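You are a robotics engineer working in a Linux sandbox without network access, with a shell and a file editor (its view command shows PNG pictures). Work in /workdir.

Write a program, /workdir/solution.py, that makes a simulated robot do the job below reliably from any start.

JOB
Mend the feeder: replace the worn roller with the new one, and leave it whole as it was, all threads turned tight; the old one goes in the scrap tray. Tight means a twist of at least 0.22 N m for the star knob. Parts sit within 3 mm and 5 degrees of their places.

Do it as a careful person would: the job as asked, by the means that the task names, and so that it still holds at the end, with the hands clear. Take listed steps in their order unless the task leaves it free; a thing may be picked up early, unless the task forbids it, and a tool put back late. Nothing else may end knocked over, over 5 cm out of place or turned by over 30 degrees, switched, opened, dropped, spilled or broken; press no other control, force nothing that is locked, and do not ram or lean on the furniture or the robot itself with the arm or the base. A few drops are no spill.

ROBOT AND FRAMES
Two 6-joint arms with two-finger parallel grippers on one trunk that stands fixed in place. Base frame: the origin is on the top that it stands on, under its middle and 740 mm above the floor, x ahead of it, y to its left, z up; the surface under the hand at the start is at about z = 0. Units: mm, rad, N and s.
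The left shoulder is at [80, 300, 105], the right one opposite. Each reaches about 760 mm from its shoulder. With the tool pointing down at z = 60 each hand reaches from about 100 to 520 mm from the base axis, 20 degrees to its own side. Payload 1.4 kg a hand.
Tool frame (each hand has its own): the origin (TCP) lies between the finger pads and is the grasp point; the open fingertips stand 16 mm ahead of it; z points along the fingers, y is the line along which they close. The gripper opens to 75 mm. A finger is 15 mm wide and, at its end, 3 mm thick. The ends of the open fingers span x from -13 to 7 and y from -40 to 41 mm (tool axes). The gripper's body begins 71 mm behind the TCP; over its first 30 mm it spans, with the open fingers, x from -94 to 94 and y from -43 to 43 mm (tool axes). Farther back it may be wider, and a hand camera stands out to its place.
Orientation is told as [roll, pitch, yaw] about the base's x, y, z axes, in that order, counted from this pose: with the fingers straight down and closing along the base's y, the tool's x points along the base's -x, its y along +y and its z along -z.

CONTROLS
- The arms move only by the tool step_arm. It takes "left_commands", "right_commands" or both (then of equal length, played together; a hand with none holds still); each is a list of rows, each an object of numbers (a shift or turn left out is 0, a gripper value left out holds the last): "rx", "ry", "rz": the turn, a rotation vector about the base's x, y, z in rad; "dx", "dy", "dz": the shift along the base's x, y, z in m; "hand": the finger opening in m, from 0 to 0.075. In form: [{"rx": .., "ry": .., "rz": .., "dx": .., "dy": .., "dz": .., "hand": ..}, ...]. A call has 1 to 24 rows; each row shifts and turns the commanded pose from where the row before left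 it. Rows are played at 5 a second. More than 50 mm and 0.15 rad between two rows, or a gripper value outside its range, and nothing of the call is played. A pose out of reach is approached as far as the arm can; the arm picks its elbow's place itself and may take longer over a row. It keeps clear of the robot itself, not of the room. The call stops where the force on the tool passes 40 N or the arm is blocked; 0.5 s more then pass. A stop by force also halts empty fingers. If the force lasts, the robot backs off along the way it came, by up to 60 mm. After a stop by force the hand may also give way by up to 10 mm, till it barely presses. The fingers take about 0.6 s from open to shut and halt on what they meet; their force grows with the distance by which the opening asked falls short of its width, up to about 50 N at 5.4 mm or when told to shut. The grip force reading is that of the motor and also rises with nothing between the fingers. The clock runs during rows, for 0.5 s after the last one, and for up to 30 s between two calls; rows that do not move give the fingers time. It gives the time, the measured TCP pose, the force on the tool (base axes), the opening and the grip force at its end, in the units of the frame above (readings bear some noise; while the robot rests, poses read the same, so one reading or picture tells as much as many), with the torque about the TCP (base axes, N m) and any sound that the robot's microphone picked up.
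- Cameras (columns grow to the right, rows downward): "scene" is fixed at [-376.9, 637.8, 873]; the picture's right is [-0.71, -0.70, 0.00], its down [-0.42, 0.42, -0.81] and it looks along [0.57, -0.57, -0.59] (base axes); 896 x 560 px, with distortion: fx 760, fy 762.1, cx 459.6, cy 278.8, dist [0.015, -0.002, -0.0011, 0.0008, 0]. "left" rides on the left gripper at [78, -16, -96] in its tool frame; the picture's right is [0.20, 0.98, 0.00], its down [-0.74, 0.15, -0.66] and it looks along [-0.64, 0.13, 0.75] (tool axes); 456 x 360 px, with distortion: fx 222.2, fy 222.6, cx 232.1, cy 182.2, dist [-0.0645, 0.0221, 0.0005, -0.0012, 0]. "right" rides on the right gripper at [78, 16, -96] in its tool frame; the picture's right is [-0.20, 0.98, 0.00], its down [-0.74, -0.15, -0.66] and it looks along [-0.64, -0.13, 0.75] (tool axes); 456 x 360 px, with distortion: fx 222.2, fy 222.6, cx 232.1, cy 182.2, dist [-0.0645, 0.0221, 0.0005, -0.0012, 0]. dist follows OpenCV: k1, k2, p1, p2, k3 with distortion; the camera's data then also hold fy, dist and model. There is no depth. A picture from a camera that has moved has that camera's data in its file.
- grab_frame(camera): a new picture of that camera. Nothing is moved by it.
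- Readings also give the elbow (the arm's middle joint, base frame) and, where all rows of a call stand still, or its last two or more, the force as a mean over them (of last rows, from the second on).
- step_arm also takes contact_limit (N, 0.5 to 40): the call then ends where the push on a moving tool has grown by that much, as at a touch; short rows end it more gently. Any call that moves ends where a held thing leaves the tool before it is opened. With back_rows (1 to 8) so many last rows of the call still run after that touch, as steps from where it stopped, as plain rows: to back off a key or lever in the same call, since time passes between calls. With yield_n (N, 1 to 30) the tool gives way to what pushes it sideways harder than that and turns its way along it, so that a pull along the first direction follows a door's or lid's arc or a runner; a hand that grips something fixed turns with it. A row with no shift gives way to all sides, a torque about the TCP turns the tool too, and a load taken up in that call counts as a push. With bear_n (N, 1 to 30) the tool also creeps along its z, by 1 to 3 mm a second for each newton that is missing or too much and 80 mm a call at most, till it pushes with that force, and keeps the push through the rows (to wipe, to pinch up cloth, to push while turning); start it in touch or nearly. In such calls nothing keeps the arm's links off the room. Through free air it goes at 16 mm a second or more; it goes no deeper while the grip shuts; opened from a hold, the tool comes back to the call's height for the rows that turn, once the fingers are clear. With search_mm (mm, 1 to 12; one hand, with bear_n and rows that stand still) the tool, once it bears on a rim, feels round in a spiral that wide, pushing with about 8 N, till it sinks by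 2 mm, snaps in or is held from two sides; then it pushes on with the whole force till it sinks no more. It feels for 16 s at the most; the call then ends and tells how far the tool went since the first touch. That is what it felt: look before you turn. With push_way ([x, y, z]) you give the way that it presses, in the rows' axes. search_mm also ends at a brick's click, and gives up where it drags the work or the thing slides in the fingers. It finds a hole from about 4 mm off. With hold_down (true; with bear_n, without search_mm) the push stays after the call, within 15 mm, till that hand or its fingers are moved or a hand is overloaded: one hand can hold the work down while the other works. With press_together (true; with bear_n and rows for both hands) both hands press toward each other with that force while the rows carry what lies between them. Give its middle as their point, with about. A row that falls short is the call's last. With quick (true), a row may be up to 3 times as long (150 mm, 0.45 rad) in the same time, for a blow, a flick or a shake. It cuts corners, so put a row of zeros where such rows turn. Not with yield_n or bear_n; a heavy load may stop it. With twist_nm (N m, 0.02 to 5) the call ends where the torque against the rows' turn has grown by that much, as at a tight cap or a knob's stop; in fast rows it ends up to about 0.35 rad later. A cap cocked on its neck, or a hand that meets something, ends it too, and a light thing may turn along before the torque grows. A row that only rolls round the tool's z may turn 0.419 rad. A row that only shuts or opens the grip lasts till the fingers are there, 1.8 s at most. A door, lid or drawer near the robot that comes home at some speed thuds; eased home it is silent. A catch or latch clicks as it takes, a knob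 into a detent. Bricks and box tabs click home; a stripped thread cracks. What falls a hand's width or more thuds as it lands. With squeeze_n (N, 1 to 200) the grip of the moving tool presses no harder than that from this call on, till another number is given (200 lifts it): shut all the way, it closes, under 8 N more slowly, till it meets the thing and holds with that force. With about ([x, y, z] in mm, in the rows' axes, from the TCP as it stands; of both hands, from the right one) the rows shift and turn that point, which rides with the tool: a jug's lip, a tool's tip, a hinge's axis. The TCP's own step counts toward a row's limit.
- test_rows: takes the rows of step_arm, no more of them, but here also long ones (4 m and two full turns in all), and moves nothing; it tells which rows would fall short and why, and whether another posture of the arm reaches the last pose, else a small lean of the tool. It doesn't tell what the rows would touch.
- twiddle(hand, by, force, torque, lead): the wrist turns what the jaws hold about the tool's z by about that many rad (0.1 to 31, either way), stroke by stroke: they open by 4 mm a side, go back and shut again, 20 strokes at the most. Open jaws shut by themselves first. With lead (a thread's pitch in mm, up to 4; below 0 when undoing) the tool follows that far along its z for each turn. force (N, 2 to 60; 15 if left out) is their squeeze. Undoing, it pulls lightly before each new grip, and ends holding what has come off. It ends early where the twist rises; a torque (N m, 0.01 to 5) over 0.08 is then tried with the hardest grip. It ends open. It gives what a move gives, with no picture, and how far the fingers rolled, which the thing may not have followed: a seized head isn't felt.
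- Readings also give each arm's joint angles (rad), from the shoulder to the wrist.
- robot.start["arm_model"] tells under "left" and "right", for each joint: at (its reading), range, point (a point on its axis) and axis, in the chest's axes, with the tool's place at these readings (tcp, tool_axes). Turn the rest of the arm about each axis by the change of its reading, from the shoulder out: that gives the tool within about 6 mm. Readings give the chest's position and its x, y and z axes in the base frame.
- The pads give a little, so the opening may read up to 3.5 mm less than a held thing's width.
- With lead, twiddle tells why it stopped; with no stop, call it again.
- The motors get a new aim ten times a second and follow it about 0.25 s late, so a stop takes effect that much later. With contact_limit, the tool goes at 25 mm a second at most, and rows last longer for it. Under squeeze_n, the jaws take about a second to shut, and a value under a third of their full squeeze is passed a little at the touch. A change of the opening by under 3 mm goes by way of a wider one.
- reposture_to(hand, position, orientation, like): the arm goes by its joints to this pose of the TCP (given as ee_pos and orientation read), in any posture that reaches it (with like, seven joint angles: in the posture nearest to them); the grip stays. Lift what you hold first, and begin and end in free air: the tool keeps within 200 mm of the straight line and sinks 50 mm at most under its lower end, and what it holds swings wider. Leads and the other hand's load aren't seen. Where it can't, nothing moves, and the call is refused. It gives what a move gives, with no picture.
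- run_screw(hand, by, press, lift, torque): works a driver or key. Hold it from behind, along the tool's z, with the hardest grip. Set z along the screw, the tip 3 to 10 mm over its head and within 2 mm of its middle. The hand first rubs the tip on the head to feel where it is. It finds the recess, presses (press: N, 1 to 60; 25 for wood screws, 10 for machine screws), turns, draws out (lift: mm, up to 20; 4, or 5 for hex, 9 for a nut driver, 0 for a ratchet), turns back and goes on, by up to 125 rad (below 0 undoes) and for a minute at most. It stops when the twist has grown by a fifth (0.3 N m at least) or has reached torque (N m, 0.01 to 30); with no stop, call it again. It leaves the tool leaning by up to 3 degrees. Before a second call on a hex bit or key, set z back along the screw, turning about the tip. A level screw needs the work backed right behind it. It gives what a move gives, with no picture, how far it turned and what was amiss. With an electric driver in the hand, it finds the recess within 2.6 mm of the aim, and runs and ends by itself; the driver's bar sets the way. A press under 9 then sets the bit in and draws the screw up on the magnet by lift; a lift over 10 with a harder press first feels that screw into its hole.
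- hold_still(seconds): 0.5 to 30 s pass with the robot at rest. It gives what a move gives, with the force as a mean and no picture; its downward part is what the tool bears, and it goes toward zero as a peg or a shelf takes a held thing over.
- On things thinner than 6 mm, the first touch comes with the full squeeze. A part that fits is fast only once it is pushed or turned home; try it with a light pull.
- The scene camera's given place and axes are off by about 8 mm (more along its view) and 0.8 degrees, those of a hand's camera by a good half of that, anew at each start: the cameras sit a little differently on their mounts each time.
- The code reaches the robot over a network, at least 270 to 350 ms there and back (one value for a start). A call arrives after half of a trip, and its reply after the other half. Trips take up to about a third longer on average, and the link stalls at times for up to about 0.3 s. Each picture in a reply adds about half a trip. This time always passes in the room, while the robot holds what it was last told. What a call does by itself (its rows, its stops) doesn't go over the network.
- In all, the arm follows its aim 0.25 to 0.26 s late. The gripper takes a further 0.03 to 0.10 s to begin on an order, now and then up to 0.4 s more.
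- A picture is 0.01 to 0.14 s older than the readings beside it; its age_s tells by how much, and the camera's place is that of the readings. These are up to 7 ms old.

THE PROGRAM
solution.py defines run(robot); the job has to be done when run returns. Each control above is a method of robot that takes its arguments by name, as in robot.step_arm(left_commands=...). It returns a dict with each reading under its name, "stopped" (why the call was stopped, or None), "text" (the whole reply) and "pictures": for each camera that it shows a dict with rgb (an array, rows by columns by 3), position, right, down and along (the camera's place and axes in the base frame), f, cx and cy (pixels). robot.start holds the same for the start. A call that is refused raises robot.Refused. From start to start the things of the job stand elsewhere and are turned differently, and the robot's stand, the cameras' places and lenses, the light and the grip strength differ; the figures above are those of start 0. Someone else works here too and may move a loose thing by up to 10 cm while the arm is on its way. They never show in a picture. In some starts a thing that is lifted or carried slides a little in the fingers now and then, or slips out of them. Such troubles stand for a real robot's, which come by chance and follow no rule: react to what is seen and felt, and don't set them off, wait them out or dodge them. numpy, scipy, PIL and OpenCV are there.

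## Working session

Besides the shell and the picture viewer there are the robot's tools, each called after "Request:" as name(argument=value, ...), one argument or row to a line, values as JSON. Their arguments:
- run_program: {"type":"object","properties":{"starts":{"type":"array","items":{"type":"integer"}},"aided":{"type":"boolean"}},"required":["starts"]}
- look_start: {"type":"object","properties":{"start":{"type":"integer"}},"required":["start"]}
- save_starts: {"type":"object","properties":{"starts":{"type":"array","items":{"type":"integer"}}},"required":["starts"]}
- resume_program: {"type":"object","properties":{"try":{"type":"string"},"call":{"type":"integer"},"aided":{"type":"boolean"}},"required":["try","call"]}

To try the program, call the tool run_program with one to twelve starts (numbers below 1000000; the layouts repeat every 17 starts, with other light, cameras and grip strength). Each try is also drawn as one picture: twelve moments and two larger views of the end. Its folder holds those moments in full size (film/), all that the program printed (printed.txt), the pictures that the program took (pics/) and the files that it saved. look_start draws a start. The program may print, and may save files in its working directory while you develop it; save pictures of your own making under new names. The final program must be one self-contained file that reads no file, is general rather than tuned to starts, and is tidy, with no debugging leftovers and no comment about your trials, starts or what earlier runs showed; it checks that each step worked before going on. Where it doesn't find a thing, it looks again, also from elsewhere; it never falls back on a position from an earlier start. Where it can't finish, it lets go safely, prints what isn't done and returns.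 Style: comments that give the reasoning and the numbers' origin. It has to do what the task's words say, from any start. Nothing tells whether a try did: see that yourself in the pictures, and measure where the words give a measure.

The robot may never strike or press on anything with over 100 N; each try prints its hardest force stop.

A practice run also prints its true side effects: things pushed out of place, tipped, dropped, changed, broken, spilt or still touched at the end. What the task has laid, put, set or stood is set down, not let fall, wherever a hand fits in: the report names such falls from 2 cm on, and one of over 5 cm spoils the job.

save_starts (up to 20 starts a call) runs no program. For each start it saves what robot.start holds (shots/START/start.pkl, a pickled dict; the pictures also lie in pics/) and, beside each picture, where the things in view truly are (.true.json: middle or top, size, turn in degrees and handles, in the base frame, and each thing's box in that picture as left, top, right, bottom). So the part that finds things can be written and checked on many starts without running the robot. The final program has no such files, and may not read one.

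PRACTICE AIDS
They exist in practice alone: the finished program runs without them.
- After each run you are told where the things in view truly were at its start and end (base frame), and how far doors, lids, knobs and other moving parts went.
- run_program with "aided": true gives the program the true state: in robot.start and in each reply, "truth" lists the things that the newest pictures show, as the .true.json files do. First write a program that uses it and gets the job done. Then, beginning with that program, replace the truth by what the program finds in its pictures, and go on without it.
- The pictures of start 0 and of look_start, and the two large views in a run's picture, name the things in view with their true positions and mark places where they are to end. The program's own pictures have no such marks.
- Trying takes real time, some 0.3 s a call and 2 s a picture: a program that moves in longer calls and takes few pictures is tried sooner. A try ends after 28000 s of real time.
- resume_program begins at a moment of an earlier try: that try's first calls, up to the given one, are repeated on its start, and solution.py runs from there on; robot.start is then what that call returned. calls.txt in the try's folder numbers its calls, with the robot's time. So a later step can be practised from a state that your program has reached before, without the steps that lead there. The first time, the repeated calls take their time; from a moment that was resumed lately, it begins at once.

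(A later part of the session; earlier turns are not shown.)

```bash
mkdir -p /workdir/dev/parts; cd /workdir/dev; cat > parts/10_geom.py <<'EOF'
import numpy as np
import cv2
from scipy.spatial.transform import Rotation

# ---------------------------------------------------------------- poses (4x4, mm and rad)

UP = np.array([0.0, 0.0, 1.0])
TOOL_DOWN = np.diag([-1.0, 1.0, -1.0])      # the tool's axes at orientation [0, 0, 0]


def rot(vector):
    return cv2.Rodrigues(np.asarray(vector, float))[0]


def rotvec(matrix):
    return Rotation.from_matrix(matrix).as_rotvec()


def pose(axes=None, place=(0, 0, 0)):
    T = np.eye(4)
    if axes is not None:
        T[:3, :3] = axes
    T[:3, 3] = place
    return T


def inv(T):
    return pose(T[:3, :3].T, -T[:3, :3].T @ T[:3, 3])


def apply(T, points):
    return np.asarray(points, float) @ T[:3, :3].T + T[:3, 3]


def shifted(T, by):
    return pose(T[:3, :3], T[:3, 3] + by)


def unit(v):
    v = np.asarray(v, float)
    return v / np.maximum(np.linalg.norm(v, axis=-1, keepdims=True), 1e-12)


def wrap(angle, period=2 * np.pi):
    return (angle + period / 2) % period - period / 2


def tool_pose(place, yaw=0.0, lean=0.0):
    """Fingers down, turned by yaw, then leaned about their closing line (over 0: tips away from the camera)."""
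    return pose(rot(yaw * UP) @ rot([0, -lean, 0]) @ TOOL_DOWN, place)


def gap(A, B):
    """Shift and turn, both in base axes, that lead from pose A to pose B."""
    return B[:3, 3] - A[:3, 3], rotvec(B[:3, :3] @ A[:3, :3].T)


# ---------------------------------------------------------------- kinematics

class Chain:
    """One arm's joints as robot.start["arm_model"] tells them, moved into the base frame."""

    def __init__(self, model, chest):
        used = [i for i, axis in enumerate(model["axis"]) if np.linalg.norm(axis) > 0.5]
        self.used = used
        self.rest = np.array(model["at"])[used]
        self.range = np.array(model["range"])[used]
        self.points = np.array(model["point"])[used] + chest
        self.axes = unit(np.array(model["axis"])[used])
        u, _, vt = np.linalg.svd(np.array(model["tool_axes"]).T)
        self.tool = pose(u @ vt, np.array(model["tcp"]) + chest)

    def forward(self, q):
        """The tool's pose, and each joint's point and axis."""
        R, t = np.eye(3), np.zeros(3)
        points, axes = np.empty((6, 3)), np.empty((6, 3))
        for i in range(6):
            points[i], axes[i] = R @ self.points[i] + t, R @ self.axes[i]
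            step = rot(self.axes[i] * (q[i] - self.rest[i]))
            t = t + R @ (self.points[i] - step @ self.points[i])
            R = R @ step
        return pose(R, t) @ self.tool, points, axes

    @staticmethod
    def jacobian(T, points, axes):
        return np.vstack([np.cross(axes, T[:3, 3] - points).T, axes.T])

    def solve(self, T):
        """Joint angles for a tool pose in the elbow-up posture, ranges not minded; None if too far."""
        q = self.rest.copy()
        offset = T[:3, 3] - self.points[0]
        heading = np.arctan2(offset[1], offset[0])
        rest = self.tool[:3, 3] - self.points[0]
        q[0] += (heading - np.arctan2(rest[1], rest[0])) * self.axes[0, 2]
        across = T[:3, 1]
        yaw = np.arctan2(-across[0], across[1])
        q[5] += wrap(yaw - heading) * np.sign(self.axes[5, 2])
        weight = np.array([1, 1, 1, 200, 200, 200.0])
        for _ in range(25):
            now, points, axes = self.forward(q)
            miss = np.concatenate(gap(now, T)) * weight
            if np.linalg.norm(miss) < 0.05:
                return q
            J = self.jacobian(now, points, axes) * weight[:, None]
            step = np.linalg.solve(J.T @ J + 4 * np.eye(6), J.T @ miss)
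            q = q + step / max(1.0, np.abs(step).max() / 0.4)
        return None

    def margin(self, T):
        """The least room (rad) that any joint has left at a tool pose; below 0 if out of reach."""
        q = self.solve(T)
        if q is None:
            return -1.0
        return float(min((q - self.range[:, 0]).min(), (self.range[:, 1] - q).min()))
EOF
cat > t_reach.py <<'EOF'
exec(open('/workdir/dev/parts/10_geom.py').read())
import pickle,time
s=pickle.load(open('/workdir/shots/1/start.pkl','rb'))
ch={h:Chain(s['arm_model'][h],np.array(s['chest position'])) for h in ('left','right')}
print(ch['left'].tool)
print(ch['left'].forward(np.array([0.01, 0.447, 1.194, 1.524, 1.564, 0.009]))[0])
np.set_printoptions(precision=2,suppress=True,linewidth=200)
t=time.time()
for (x,y) in [(370,165),(370,50),(370,-50),(370,415),(370,300),(370,35),(270,300),(270,185),(320,85),(370,85)]:
  for h in ('left','right'):
    out=[]
    for yaw in np.radians(np.arange(-150,151,30)):
        zs=[z for z in range(40,200,5) if ch[h].margin(tool_pose([x,y,z],yaw))>0]
        out.append(max(zs) if zs else 0)
    if max(out): print(x,y,h,out)
print(time.time()-t)
EOF
python3 t_reach.py
```

```text
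[[-9.99809496e-01 -9.18156075e-04 -1.94969075e-02  3.95800000e+02]
 [-7.81648416e-04  9.99975138e-01 -7.00796985e-03  2.95900000e+02]
 [ 1.95028572e-02 -6.99139507e-03 -9.99785356e-01  1.14700000e+02]
 [ 0.00000000e+00  0.00000000e+00  0.00000000e+00  1.00000000e+00]]
[[-9.99722644e-01  7.62348454e-04 -2.35383640e-02  3.92990690e+02]
 [ 9.17063086e-04  9.99978044e-01 -6.56277627e-03  2.95181094e+02]
 [ 2.35328441e-02 -6.58254220e-03 -9.99701393e-01  1.46344598e+02]
 [ 0.00000000e+00  0.00000000e+00  0.00000000e+00  1.00000000e+00]]
370 165 left [0, 170, 160, 155, 150, 155, 160, 165, 170, 0, 0]
370 50 left [150, 135, 125, 115, 110, 120, 130, 145, 0, 0, 0]
370 50 right [0, 0, 0, 100, 70, 40, 0, 0, 0, 65, 95]
370 -50 left [95, 65, 0, 0, 0, 40, 70, 100, 0, 0, 0]
370 -50 right [0, 0, 0, 145, 130, 120, 110, 115, 125, 135, 150]
370 415 left [0, 0, 170, 165, 160, 155, 155, 160, 165, 170, 0]
370 300 left [0, 175, 175, 170, 165, 165, 165, 170, 175, 175, 0]
370 35 left [145, 130, 115, 105, 105, 110, 125, 140, 0, 0, 0]
370 35 right [0, 0, 0, 110, 85, 60, 40, 40, 55, 80, 105]
270 300 left [0, 165, 170, 175, 175, 175, 175, 175, 170, 165, 0]
270 185 left [175, 175, 175, 175, 175, 175, 175, 175, 175, 0, 0]
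320 85 left [170, 165, 160, 155, 150, 155, 160, 170, 0, 0, 0]
320 85 right [0, 0, 0, 105, 85, 55, 0, 0, 0, 60, 90]
370 85 left [160, 150, 140, 130, 130, 135, 145, 155, 0, 0, 0]
370 85 right [0, 0, 0, 70, 0, 0, 0, 0, 0, 0, 55]
19.869091272354126
```

```bash
cd /workdir/dev; cat > parts/20_cam.py <<'EOF'

# ---------------------------------------------------------------- pictures

class View:
    """One picture with its lens and its place T (columns: right, down, along)."""

    def __init__(self, picture):
        self.rgb = np.ascontiguousarray(picture["rgb"])
        self.height, self.width = self.rgb.shape[:2]
        self.K = np.array([[picture["f"], 0, picture["cx"]],
                           [0, picture.get("fy", picture["f"]), picture["cy"]], [0, 0, 1.0]])
        self.dist = np.array(picture.get("dist", np.zeros(5)), float)
        u, _, vt = np.linalg.svd(np.array([picture["right"], picture["down"], picture["along"]], float).T)
        self.given = pose(u @ vt, picture["position"])
        self.T = self.given

    def pixels(self, local):
        """Pixels of points that are given in the camera's own axes."""
        depth = np.maximum(local[..., 2], 1e-3)
        x, y = np.clip(local[..., 0] / depth, -3, 3), np.clip(local[..., 1] / depth, -3, 3)
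        k1, k2, p1, p2, k3 = self.dist
        r2 = x * x + y * y
        radial = 1 + r2 * (k1 + r2 * (k2 + r2 * k3))
        u = x * radial + 2 * p1 * x * y + p2 * (r2 + 2 * x * x)
        v = y * radial + p1 * (r2 + 2 * y * y) + 2 * p2 * x * y
        return np.stack([u * self.K[0, 0] + self.K[0, 2], v * self.K[1, 1] + self.K[1, 2]], -1)

    def project(self, points):
        return self.pixels(apply(inv(self.T), points))

    def rays(self, pixels):
        """Directions through pixels, in the camera's own axes, with a depth of 1."""
        flat = cv2.undistortPoints(np.asarray(pixels, float).reshape(-1, 1, 2), self.K, self.dist)[:, 0]
        return np.column_stack([flat, np.ones(len(flat))])

    def on_level(self, pixels, z):
        """Where the rays through pixels meet the level plane at height z."""
        rays = self.rays(pixels) @ self.T[:3, :3].T
        reach = (z - self.T[2, 3]) / np.minimum(rays[:, 2], -1e-3)
        return self.T[:3, 3] + rays * reach[:, None]

    def inside(self, pixels, border=1.0):
        u, v = pixels[..., 0], pixels[..., 1]
        return (u >= border) & (v >= border) & (u <= self.width - 1 - border) & (v <= self.height - 1 - border)


def sample(image, pixels):
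    """An image's values at any array of pixels, interpolated."""
    flat = pixels.reshape(1, -1, 2).astype(np.float32)
    parts = [cv2.remap(image, flat[:, i:i + 30000], None, cv2.INTER_LINEAR, borderMode=cv2.BORDER_REPLICATE)[0]
             for i in range(0, flat.shape[1], 30000)]
    if not parts:
        return np.zeros(pixels.shape[:-1] + image.shape[2:], image.dtype)
    return np.concatenate(parts).reshape(pixels.shape[:-1] + image.shape[2:])
EOF
cat > xlib.py <<'EOF'
exec(open('/workdir/dev/parts/10_geom.py').read())
exec(open('/workdir/dev/parts/20_cam.py').read())
import pickle
np.set_printoptions(precision=2,suppress=True,linewidth=200)
def readpose(r,h):
    return pose(Rotation.from_euler('xyz', r[h+'_orientation']).as_matrix() @ TOOL_DOWN, r[h+'_ee_pos'])
class X:
    def __init__(s,robot):
        s.robot=robot; s.r=robot.start; s.log=[]
    def T(s,h): return readpose(s.r,h)
    def do(s,name,**k):
        r=getattr(s.robot,name)(**k)
        if 'left_ee_pos' in r: s.r=r
        return r
    def rows(s,d,w,step=30,turn=0.13,hand=None):
        n=int(max(1,np.ceil(max(np.linalg.norm(d)/step,np.linalg.norm(w)/turn))))
        row=dict(zip(('dx','dy','dz','rx','ry','rz'),map(float,np.r_[d/n/1000,w/n])))
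        if hand is not None: row['hand']=hand/1000
        return [row]*n
    def go(s,h,T,tries=2,tol=2,**k):
        for i in range(tries):
            d,w=gap(s.T(h),T)
            if i and np.linalg.norm(d)<tol and np.linalg.norm(w)<0.015: break
            rows=s.rows(d,w,**k)
            while rows:
                r=s.do('step_arm',**{h+'_commands':rows[:24]}); rows=rows[24:]
                for key in r:
                    if 'reach' in key: print(key,r[key])
                if r['stopped']: print('stopped',r['stopped']); return
    def grip(s,h,w,**k):
        return s.do('step_arm',**{h+'_commands':[{'hand':w/1000}]},**k)
    def shot(s,h,tag=''):
        r=s.robot.grab_frame(camera=h)
        s.log.append(dict(tag=tag,cam=h,pic=r['pictures'][h],r={k:v for k,v in s.r.items() if k not in('pictures',)},truth=r.get('truth')))
        pickle.dump(s.log,open('log.pkl','wb'))
        return r
    def brief(s,h,tag=''):
        r=s.r
        print(tag,r['t'],r[h+'_ee_pos'],r[h+'_orientation'],'F',r[h+'_contact_force'],'M',r[h+'_ft_torque'],'w',r[h+'_width'],r[h+'_finger_force'],'stop',r['stopped'])
        std=('ee_pos','orientation','contact_force','ft_torque','width','finger_force','joint angles','elbow')
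        for l in r['text'].split('\n'):
            k=l.split(':')[0]
            if k in('t','chest position','chest axes') or any(k==hh+'_'+x for hh in('left','right') for x in std) or 'joints allow' in k: continue
            print('     >',l)
EOF
cd ..; cat > solution.py <<'EOF'
exec(open('/workdir/dev/xlib.py').read())
def run(robot):
    x=X(robot); h='left'
    c=np.array([t['centre'] for t in robot.start['truth'] if t['name']=='bridge bar'][0]); c[2]=0
    x.go(h,shifted(x.T(h),[0,0,40]),tries=1)
    for (dx,dy,z,yaw,lean) in [(0,0,165,0,0),(-30,0,165,0,0),(0,0,200,0,0.3),(-40,0,230,0,0.5),(0,100,165,0,0),(0,-100,165,0,0),(0,0,165,1.3,0),(0,0,165,-1.3,0),(0,115,160,1.2,0),(0,-115,160,-1.2,0),(-60,0,165,0,0),(-90,0,120,0,0),(-90,0,80,0,0.2),(-90,100,80,0,0.2),(-90,100,170,0,0)]:
        x.go(h,tool_pose(c+[dx,dy,z],yaw,lean)); x.brief(h); x.shot(h)
    x.go(h,tool_pose([200,200,100],0,0))
    for w in (75,60,48,32,24,10,0):
        x.grip(h,w); x.do('hold_still',seconds=0.5); x.brief(h); x.shot(h,'fing')
    h='right'
    x.go(h,tool_pose([250,-300,100],0,0))
    for w in (75,48,24,0):
        x.grip(h,w); x.do('hold_still',seconds=0.5); x.brief(h); x.shot(h,'fing')
EOF
```

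```text
(no output)
```

Request:
run_program(
  starts=[9],
  aided=true,
)

```text
start 9: the program ran to its end; ended at 95 s after 80 calls; force stops 0; side effects: none; picture: runs/003_start9/film.png
truly, at the start (base frame, mm): rubber roller middle [320.0, 360.0, 43.0], turned -90.0 degrees; brass collar middle [320.0, 360.0, 73.0], turned -90.0 degrees; new roller middle [134.0, 441.0, 21.0], turned 156.0 degrees; brass collar middle [320.0, 300.0, 73.0], turned -90.0 degrees; rubber roller middle [320.0, 240.0, 43.0], turned -90.0 degrees; brass collar middle [320.0, 240.0, 73.0], turned -90.0 degrees; bridge bar middle [320.0, 300.0, 90.0], turned -90.0 degrees; star knob middle [320.0, 415.0, 110.0], turned -90.0 degrees; star knob middle [320.0, 185.0, 110.0], turned -90.0 degrees; worn roller middle [320.0, 300.0, 43.0], turned -90.0 degrees; leaflet middle [620.0, 294.0, 133.0], turned -93.0 degrees; edge band roll middle [650.0, -200.0, 11.0], turned -65.0 degrees; scrap tray middle [155.0, 48.0, 18.0], turned -67.0 degrees
truly, at the end (base frame, mm): rubber roller middle [320.0, 360.0, 43.0], turned -90.0 degrees; brass collar middle [320.0, 360.0, 73.0], turned -90.0 degrees; new roller middle [134.0, 441.0, 21.0], turned 156.0 degrees; brass collar middle [320.0, 300.0, 73.0], turned -90.0 degrees; rubber roller middle [320.0, 240.0, 43.0], turned -90.0 degrees; brass collar middle [320.0, 240.0, 73.0], turned -90.0 degrees; bridge bar middle [320.0, 300.0, 90.0], turned -90.0 degrees; star knob middle [320.0, 415.0, 110.0], turned -90.0 degrees; star knob middle [320.0, 185.0, 110.0], turned -90.0 degrees; worn roller middle [320.0, 300.0, 43.0], turned -90.0 degrees; scrap tray top [155.0, 48.0, 4.0], turned -67.0 degrees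; scrap tray middle [155.0, 48.0, 18.0], turned -67.0 degrees; edge band roll middle [650.0, -200.0, 11.0], turned -65.0 degrees; leaflet middle [620.0, 294.0, 133.0], turned -93.0 degrees
1.0] [-0.003, -0.195, 0.0] F [1.7, -0.4, 2.7] M [0.01, 0.05, -0.01] w 75.1 0.0 stop None
 52.3 [230.4, 400.2, 79.8] [0.002, -0.199, -0.003] F [-0.7, 2.3, 0.4] M [-0.04, 0.05, -0.05] w 75.1 0.0 stop None
 55.5 [230.8, 400.3, 170.5] [0.0, -0.002, 0.002] F [-1.0, 0.2, -1.2] M [-0.07, -0.03, -0.04] w 75.1 0.0 stop None
 61.8 [199.8, 199.9, 99.0] [0.007, 0.002, -0.002] F [0.2, 0.3, 2.1] M [-0.02, 0.02, -0.05] w 75.1 0.1 stop None
     > left_mean force: [0.81, 0.58, 1.05]
     > right_mean force: [-0.18, 0.19, -0.01]
 64.8 [199.5, 199.9, 98.8] [0.01, 0.0, -0.003] F [0.8, 0.6, 1.4] M [0.0, 0.03, -0.03] w 59.9 0.0 stop None
     > left_mean force: [0.53, 0.3, 0.72]
     > right_mean force: [0.15, -0.05, 0.26]
 67.8 [199.4, 200.0, 98.7] [0.01, 0.001, -0.003] F [-0.1, -0.1, 0.9] M [0.0, 0.02, -0.03] w 48.1 0.1 stop None
     > left_mean force: [-0.05, 0.27, 0.9]
     > right_mean force: [0.27, -0.05, 0.29]
 70.8 [199.4, 200.5, 98.0] [0.01, 0.001, -0.002] F [0.6, -0.6, 0.7] M [0.0, 0.03, -0.01] w 32.0 0.1 stop None
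     > left_mean force: [0.62, -0.69, 0.74]
     > right_mean force: [0.01, 0.38, 0.21]
 73.8 [199.5, 200.3, 97.9] [0.01, 0.001, -0.002] F [0.4, 0.1, 1.6] M [0.07, 0.04, -0.01] w 23.9 0.1 stop None
     > left_mean force: [0.66, -0.21, 0.81]
     > right_mean force: [0.29, -0.09, -0.34]
 76.9 [199.5, 200.5, 97.7] [0.01, 0.002, 0.0] F [0.4, -0.8, 0.9] M [0.02, 0.05, 0.01] w 10.1 0.1 stop None
     > left_mean force: [1.01, -0.83, 0.73]
     > right_mean force: [0.15, 0.11, 0.07]
 79.7 [199.4, 200.5, 97.8] [0.01, 0.002, 0.0] F [0.1, 0.5, -0.6] M [0.02, -0.02, -0.01] w 0.0 41.8 stop None
     > left_mean force: [0.09, 0.06, 0.25]
     > right_mean force: [0.16, -0.14, -0.08]
 85.3 [249.7, -300.2, 99.9] [0.003, 0.002, 0.002] F [2.5, 0.6, 1.1] M [0.02, 0.01, -0.01] w 75.1 0.0 stop None
     > left_mean force: [0.03, -0.27, 0.13]
     > right_mean force: [2.3, 0.72, 0.89]
 88.3 [249.2, -300.2, 100.3] [0.002, -0.002, 0.002] F [1.6, 1.2, 0.5] M [0.0, 0.0, 0.07] w 48.1 0.1 stop None
     > left_mean force: [0.2, 0.07, -0.13]
     > right_mean force: [2.48, 0.12, 0.97]
 91.3 [249.2, -300.5, 100.5] [0.002, -0.003, 0.002] F [1.9, 0.2, 0.9] M [0.05, 0.04, -0.05] w 23.9 0.1 stop None
     > left_mean force: [-0.05, 0.05, 0.27]
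     > right_mean force: [1.84, 0.66, 0.66]
 94.3 [249.1, -300.4, 100.5] [0.002, -0.003, 0.002] F [2.1, 0.9, 1.4] M [0.04, 0.02, -0.01] w 0.0 41.3 stop None
     > left_mean force: [0.19, -0.14, -0.03]
     > right_mean force: [1.69, 0.18, 0.86]
```

```bash
cd /workdir; cat > dev/mont.py <<'EOF'
import numpy as np, cv2
def mont(ims, cols=4, path='/workdir/pics/a.png', scale=1):
    ims=[cv2.resize(i,None,fx=scale,fy=scale,interpolation=cv2.INTER_CUBIC) if scale!=1 else i for i in ims]
    H=max(i.shape[0] for i in ims); W=max(i.shape[1] for i in ims)
    ims=[np.pad(i,((0,H-i.shape[0]),(0,W-i.shape[1]),(0,0))) for i in ims]
    while len(ims)%cols: ims.append(ims[0]*0)
    cv2.imwrite(path,np.vstack([np.hstack(ims[k:k+cols]) for k in range(0,len(ims),cols)])[...,::-1])
EOF
python3 -c "
import pickle,sys; sys.path.insert(0,'dev')
from mont import *
L=pickle.load(open('runs/003_start9/log.pkl','rb'))
mont([l['pic']['rgb'] for l in L[:15]]+[L[21]['pic']['rgb']])
"; head -15 runs/003_start9/printed.txt | cut -c1-100
```

```text
left hand out of reach, approached as far as the arm can row 2 (row 2: joint 4 at its end (1 is at t
 3.6 [319.9, 299.4, 164.7] [-0.001, 0.0, 0.0] F [5.5, 0.3, 2.6] M [-0.05, 0.04, -0.02] w 75.1 0.1 st
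 5.1 [290.9, 299.8, 166.4] [-0.002, -0.007, 0.002] F [3.9, 0.0, 3.5] M [-0.01, 0.04, 0.01] w 75.1 0.
 8.1 [319.4, 300.3, 199.4] [0.005, -0.3, -0.003] F [2.6, 1.3, 1.2] M [-0.03, 0.04, -0.06] w 75.1 0.1
 10.8 [281.6, 300.1, 233.1] [-0.002, -0.517, 0.0] F [0.3, -1.6, 1.3] M [0.01, -0.08, 0.09] w 75.1 0.
 14.1 [319.9, 400.3, 164.6] [0.001, 0.006, -0.004] F [-2.6, -0.8, -2.3] M [-0.04, -0.02, 0.05] w 75.
 17.9 [320.0, 201.2, 164.9] [-0.002, -0.002, 0.0] F [-5.0, 2.4, -3.8] M [-0.07, -0.06, -0.06] w 75.1
 22.4 [318.0, 300.7, 165.7] [0.002, 0.0, 1.304] F [3.3, 0.3, 2.1] M [0.04, 0.06, 0.01] w 75.1 0.1 st
 28.9 [319.4, 299.8, 164.3] [-0.004, 0.0, -1.3] F [4.0, -0.3, 2.3] M [-0.03, 0.03, 0.01] w 75.1 0.0 
 35.3 [320.2, 416.7, 160.5] [0.0, -0.005, 1.204] F [2.0, 0.3, 1.7] M [0.0, 0.06, -0.01] w 75.1 0.0 s
 41.3 [320.7, 185.0, 159.4] [-0.002, 0.005, -1.204] F [-2.2, 1.4, -1.7] M [0.01, -0.03, 0.0] w 75.1 
 45.7 [260.3, 300.4, 165.3] [0.007, -0.002, 0.0] F [3.8, -1.2, 2.5] M [0.04, -0.06, 0.01] w 75.1 0.2
 47.5 [228.6, 300.5, 121.1] [0.0, 0.002, 0.007] F [3.5, -0.7, 2.2] M [0.02, 0.06, 0.0] w 75.1 0.0 st
 49.2 [230.2, 300.3, 81.0] [-0.003, -0.195, 0.0] F [1.7, -0.4, 2.7] M [0.01, 0.05, -0.01] w 75.1 0.0
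 52.3 [230.4, 400.2, 79.8] [0.002, -0.199, -0.003] F [-0.7, 2.3, 0.4] M [-0.04, 0.05, -0.05] w 75.1 
```

View /workdir/pics/a.png

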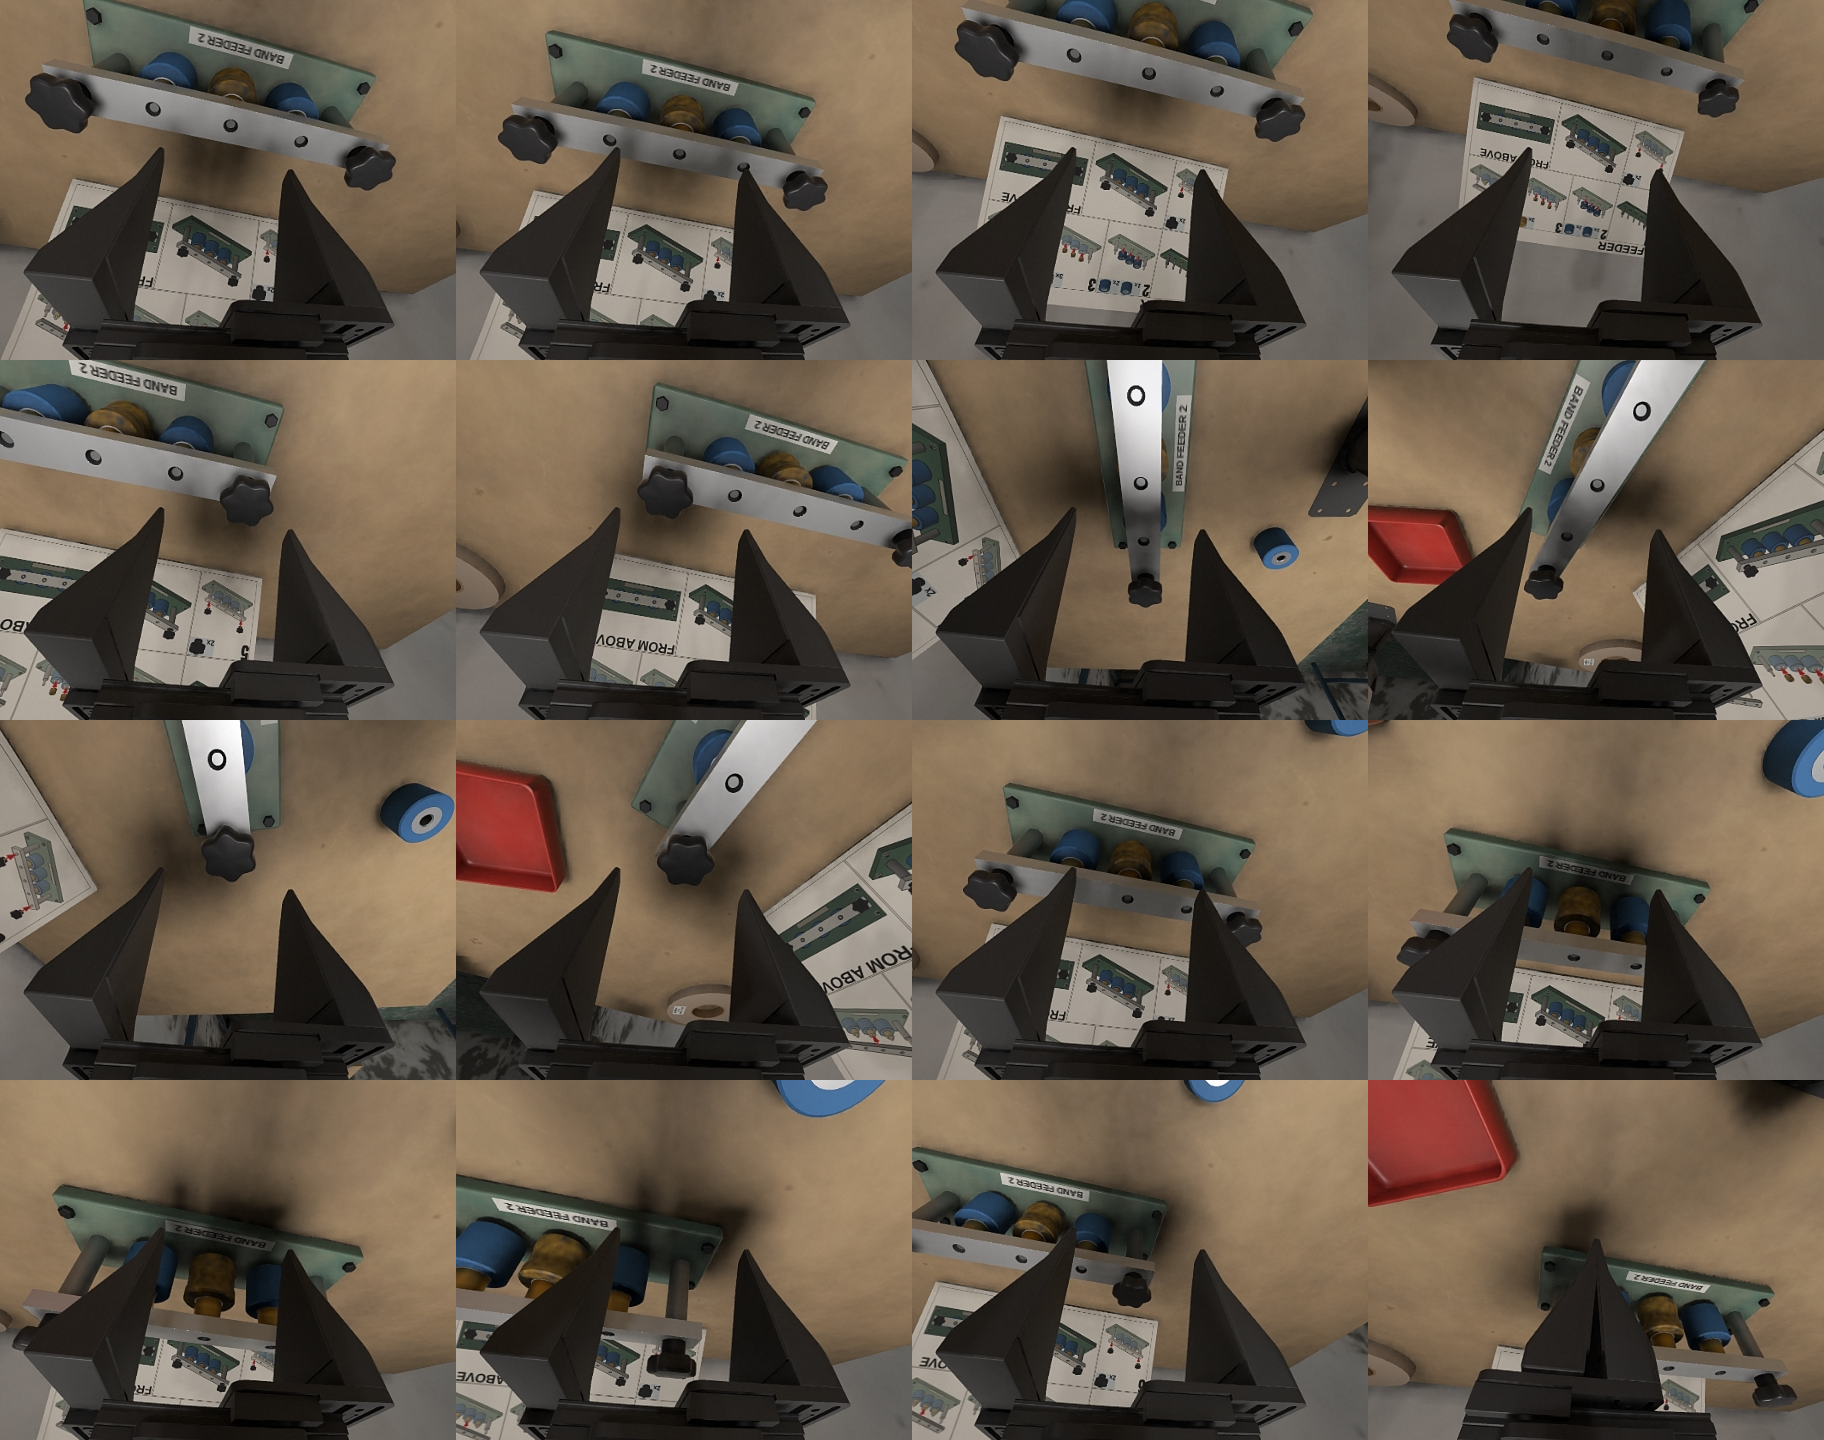

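```bash
cd /workdir; python3 -c "
import pickle,sys; sys.path.insert(0,'dev')
from mont import *
L=pickle.load(open('runs/003_start9/log.pkl','rb'))
g=lambda i:(255*(L[i]['pic']['rgb']/255.)**0.7).astype('uint8')
mont([g(0)[0:220,0:420],g(13)[90:310,0:420]],cols=1,scale=3.5)
"
```

```text
(no output)
```

View /workdir/pics/a.png

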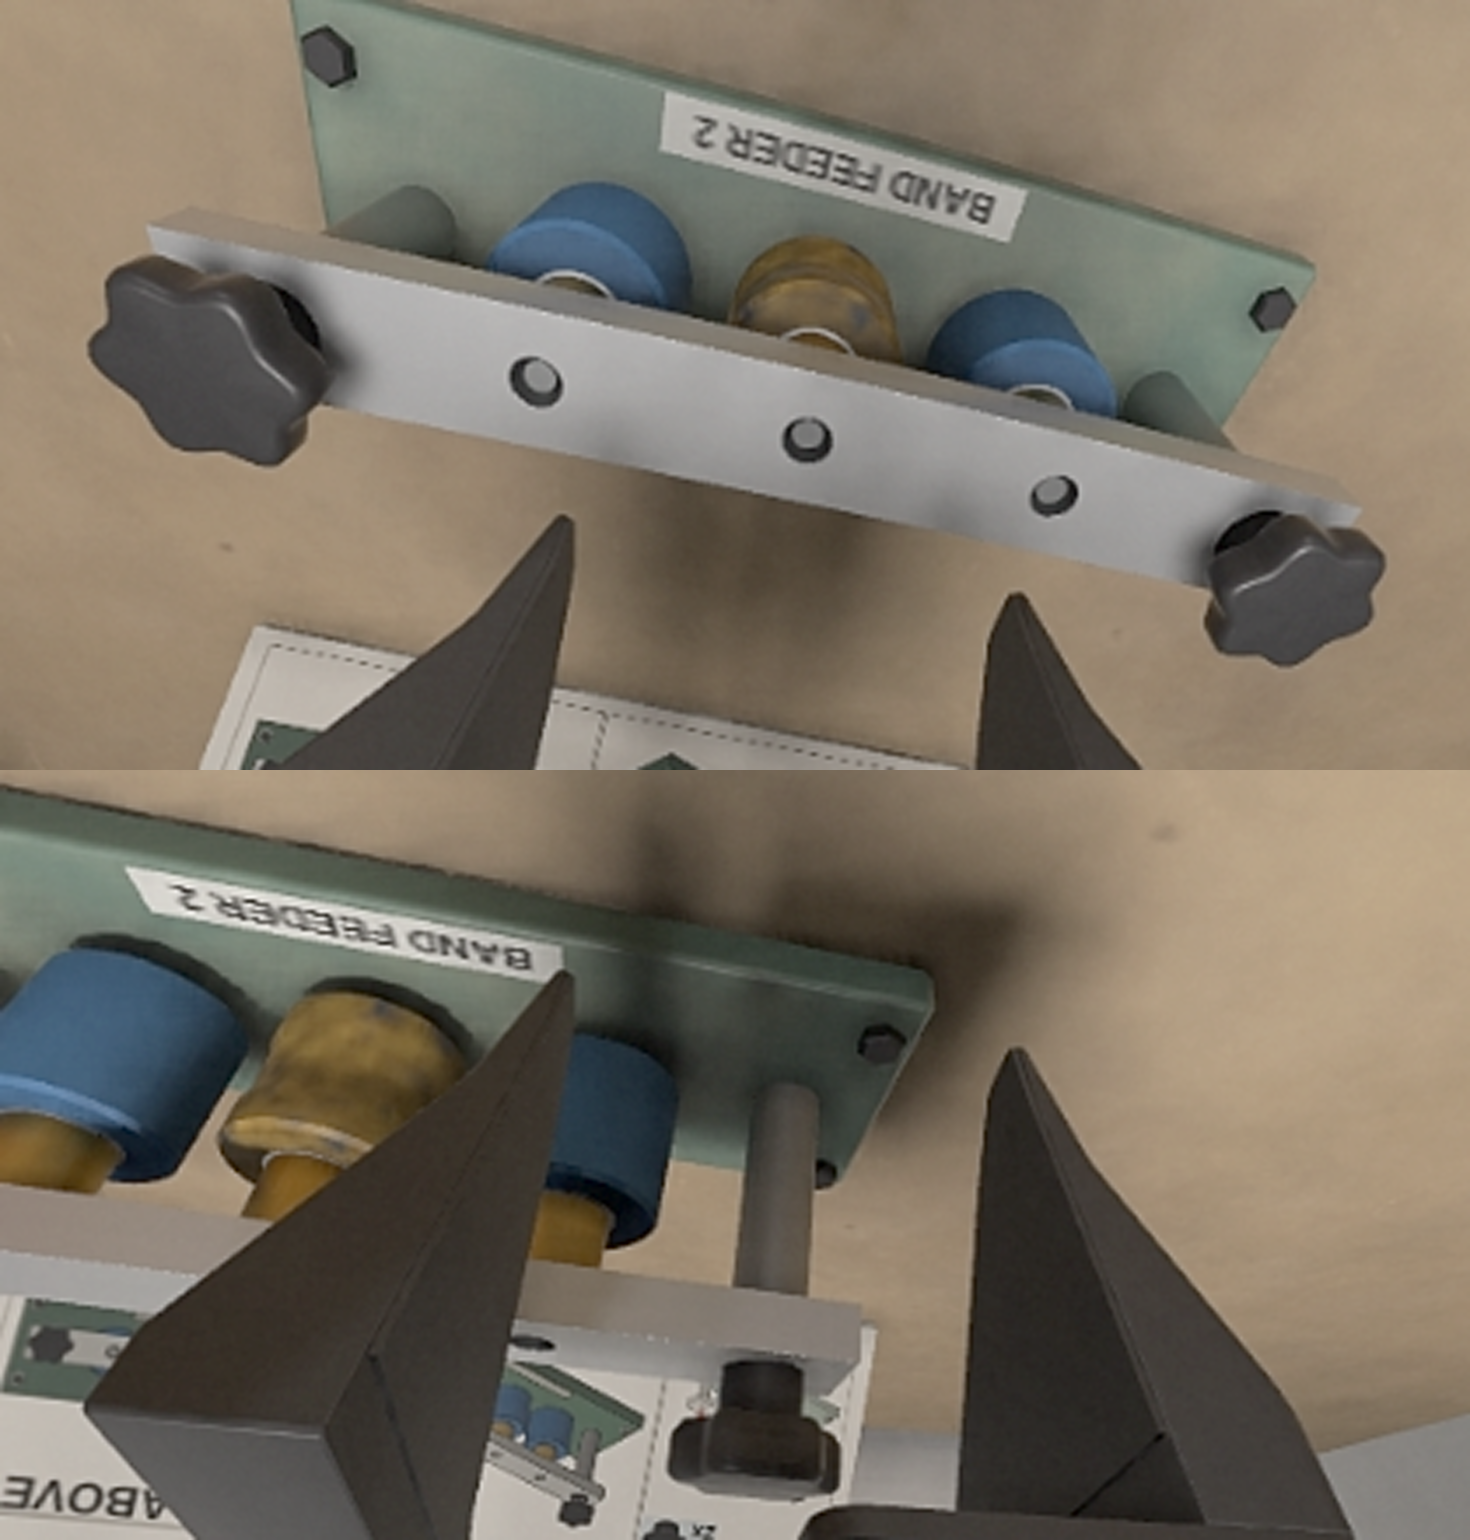

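```bash
cd /workdir; python3 -c "
import pickle,sys; sys.path.insert(0,'dev')
from mont import *
L=pickle.load(open('runs/003_start9/log.pkl','rb'))
def g(i):
    a=(255*(L[i]['pic']['rgb']/255.)**0.5).astype('uint8')[120:]
    a=cv2.resize(a,None,fx=2,fy=2,interpolation=cv2.INTER_CUBIC)
    for x in range(0,456,50):
        cv2.line(a,(2*x,0),(2*x,8),(255,0,0),1); cv2.putText(a,str(x),(2*x,20),0,0.4,(255,0,0))
    for y in range(150,360,50):
        cv2.line(a,(0,2*(y-120)),(8,2*(y-120)),(255,0,0),1); cv2.putText(a,str(y),(10,2*(y-120)),0,0.4,(255,0,0))
    return a
mont([g(i) for i in (15,22,18,24,21,25)],cols=2)
"
```

```text
(no output)
```

View /workdir/pics/a.png

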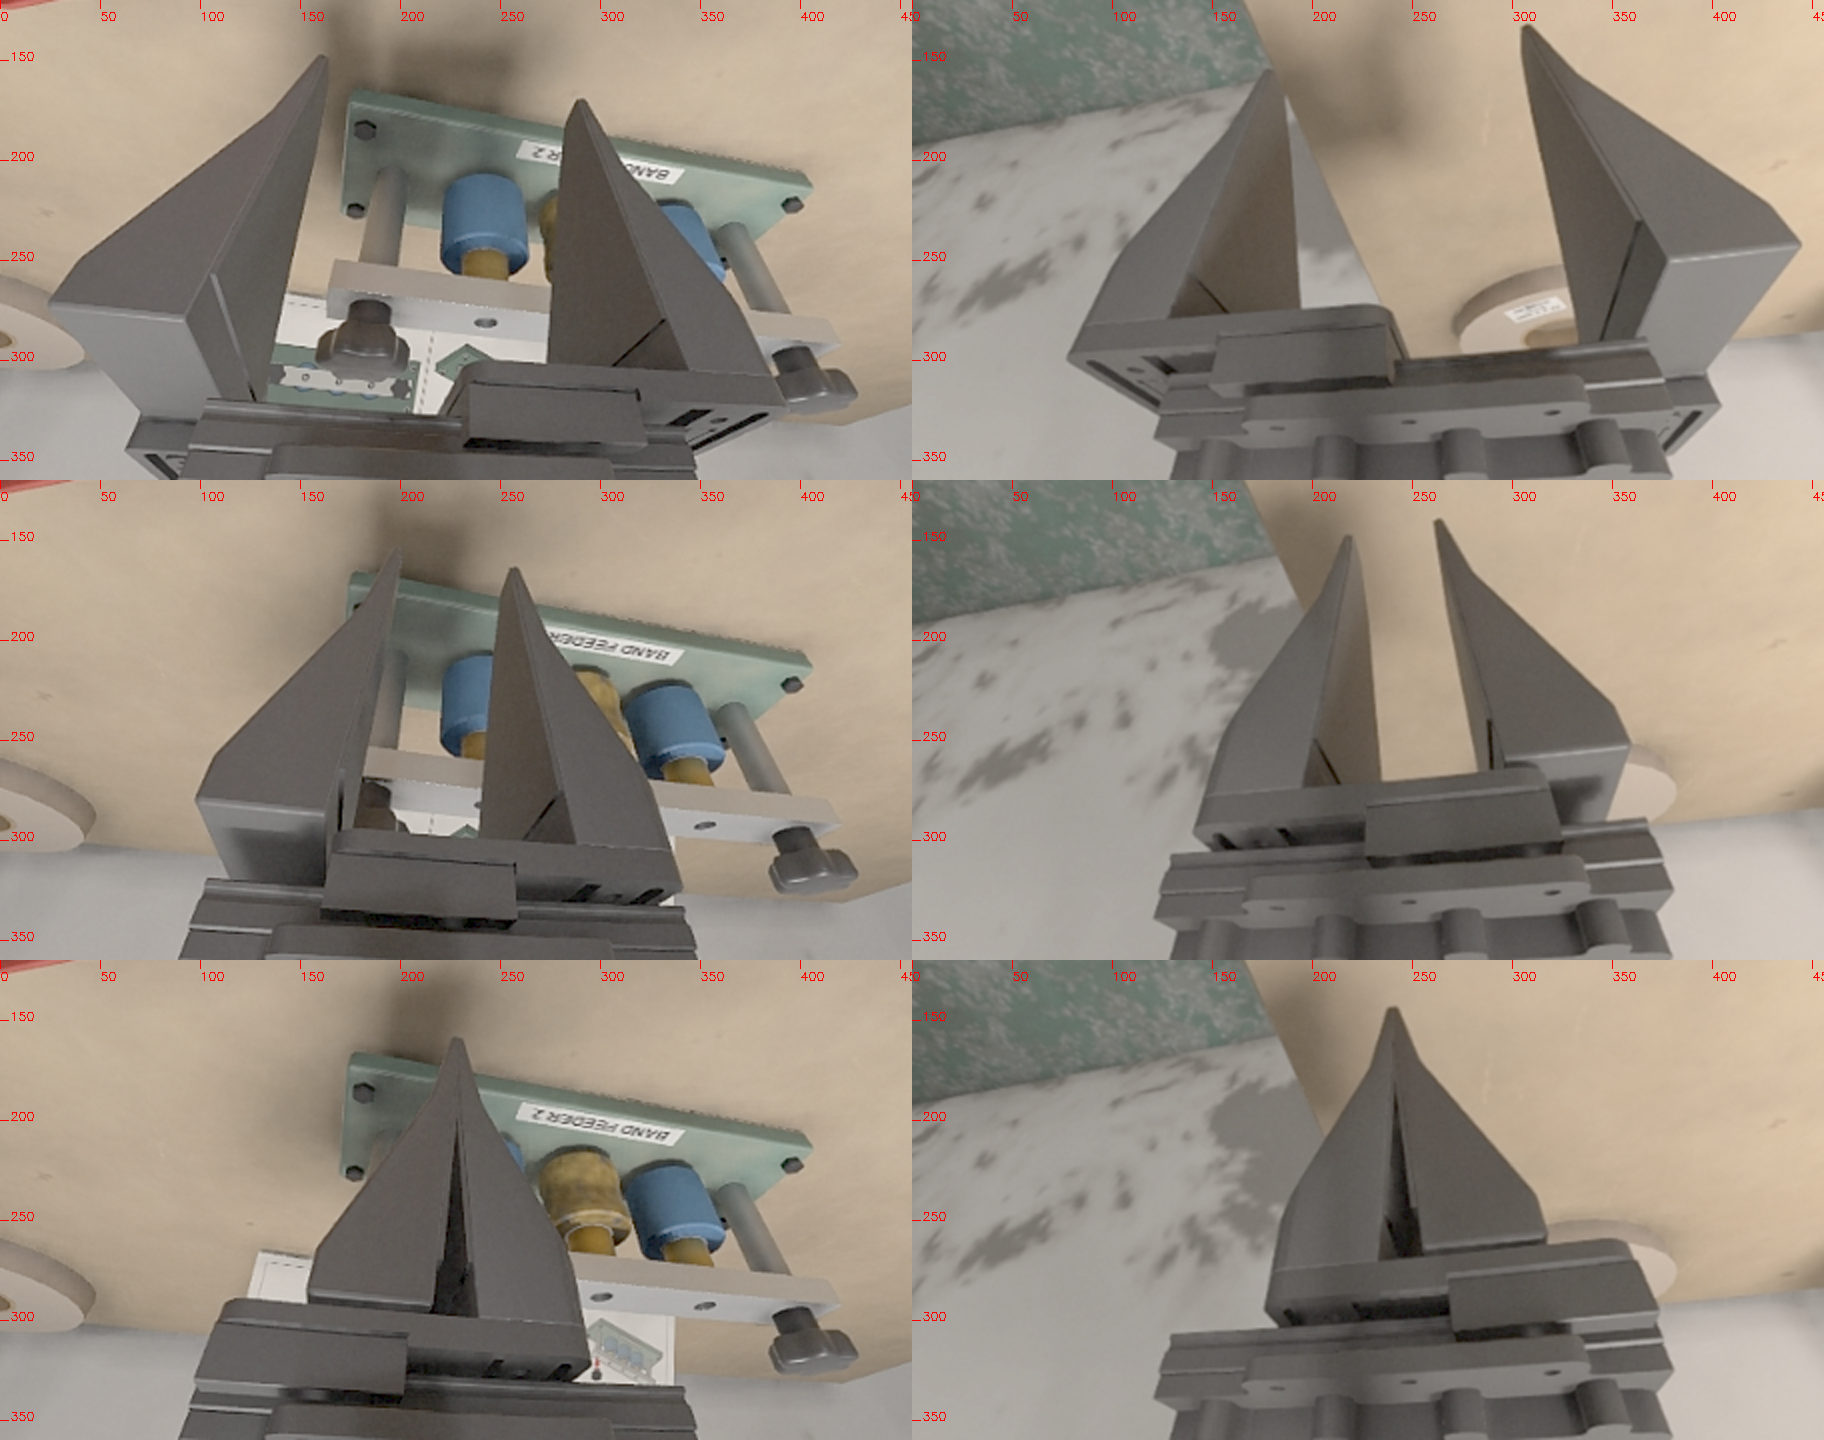

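```bash
cd /workdir/dev; cat > t_tri.py <<'EOF'
exec(open('/workdir/dev/xlib.py').read())
from scipy.optimize import least_squares
L=pickle.load(open('/workdir/runs/003_start9/log.pkl','rb'))
v=View(L[15]['pic']); Tr=readpose(L[15]['r'],'left'); X0=inv(Tr)@v.given
print(np.round(X0,4).tolist())
v2=View(L[22]['pic']); print(np.round(inv(readpose(L[22]['r'],'right'))@v2.given,4).tolist())
P={'A':{'tipo':{75:(160.5,147.5),32:(198,154)},'tipi':{75:(163,148.5),32:(200.5,154.5)},'bend':{75:(138,175),32:(179.5,181.5),0:(215.5,186.5)},
'sh':{75:(39,251.5),32:(106.5,260),0:(160,266.5)},'cor':{75:(24,271),32:(98,279),0:(153.5,289)},'cor2':{75:(93,280),32:(163,286),0:(216,293)}},
'B':{'tipi':{75:(289.5,169.5),32:(255.5,164)},'tipo':{75:(292,170),32:(258.5,164.5)},'ibend':{75:(282.5,183),32:(250.5,180)},'ibot':{75:(273.5,301.5),32:(241,299)},
'bend':{75:(308.5,203),32:(273,196),0:(242,191.5)},'sh':{75:(371,274.5),32:(324.5,268.5),0:(286.5,262.5)},'cor':{75:(393,319),32:(341,322.5),0:(295.5,321)}}}
v.T=X0
for f,sg in (('A',-1),('B',1)):
    for n,o in P[f].items():
        r=least_squares(lambda p:np.concatenate([v.project(p+[0,sg*w/2,0])-np.array(px) for w,px in o.items()]),[0,0,0])
        print(f,n,r.x,np.abs(r.fun).max().round(1))
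# feeder
v=View(L[0]['pic']); F=pose(None,[320,300,0]); T0=inv(F)@v.given
obj=np.array([[0,-60,97],[0,0,97],[0,60,97],[-16,-135,97],[-16,135,97],[-16,-135,83.],[-16,135,83]]); px=(np.array([[536,381],[807,439],[1054,495],[149,229],[1361,509],[188,208],[1335,490]])+0.5)/3.5-0.5
def f(p):
    v.T=pose(rot(p[:3])@T0[:3,:3],T0[:3,3]+p[3:]); return np.r_[(v.project(obj)-px)[:6].ravel(),p[:3]*5]
r=least_squares(f,np.zeros(6)); print(np.degrees(r.x[:3]),r.x[3:],r.fun); f(r.x)
for z in (12,14,16):
  print(z,v.on_level((np.array([[1315,265],[329,56],[1274,309],[665,91],[1027,191],[1011,243],[661,147]])+0.5)/3.5-0.5,z)[:,:2].round(1).tolist())
EOF
python3 t_tri.py
```

```text
[[0.2022, -0.7383, -0.6434, 78.2583], [0.9793, 0.1532, 0.132, -15.0926], [0.0011, -0.6569, 0.754, -94.8516], [0.0, 0.0, 0.0, 1.0]]
[[-0.2045, -0.7374, -0.6438, 78.5619], [0.9789, -0.1538, -0.1349, 16.8487], [0.0004, -0.6578, 0.7532, -97.293], [0.0, 0.0, 0.0, 1.0]]
A tipo [ 3.61 -3.98 12.88] 0.1
A tipi [ 3.46 -2.52 12.77] 0.1
A bend [  3.58  -8.92 -12.79] 2.3
A sh [  6.76 -24.94 -58.65] 2.1
A cor [  6.25 -25.22 -65.12] 2.8
A cor2 [  6.19  -5.75 -65.08] 1.3
B tipi [ 4.22 -1.69 11.84] 0.2
B tipo [ 3.46  0.48 12.91] 0.1
B ibend [-9.42 -0.95 13.89] 1.1
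B ibot [-63.13   3.8  -39.37] 0.0
B bend [  1.3    6.24 -11.11] 1.2
B sh [  5.33  21.11 -52.26] 2.1
B cor [  3.7   21.89 -70.55] 4.4
[-0.36 -4.22  1.38] [-12.27  -0.41  -7.28] [ 0.32  0.58 -0.09  0.34 -0.53 -0.01 -0.63 -0.11  0.26 -0.4   0.7  -0.39 -0.03 -0.37  0.12]
12 [[-46.2, 142.5], [-32.1, -136.9], [-31.5, 138.6], [-43.3, -50.5], [-43.0, 51.0], [-28.9, 52.1], [-29.9, -50.2]]
14 [[-46.6, 141.2], [-32.6, -135.9], [-32.0, 137.4], [-43.7, -50.2], [-43.4, 50.5], [-29.4, 51.5], [-30.4, -49.9]]
16 [[-46.9, 139.9], [-33.1, -134.9], [-32.5, 136.1], [-44.1, -49.9], [-43.8, 49.9], [-29.9, 50.9], [-30.9, -49.6]]
```

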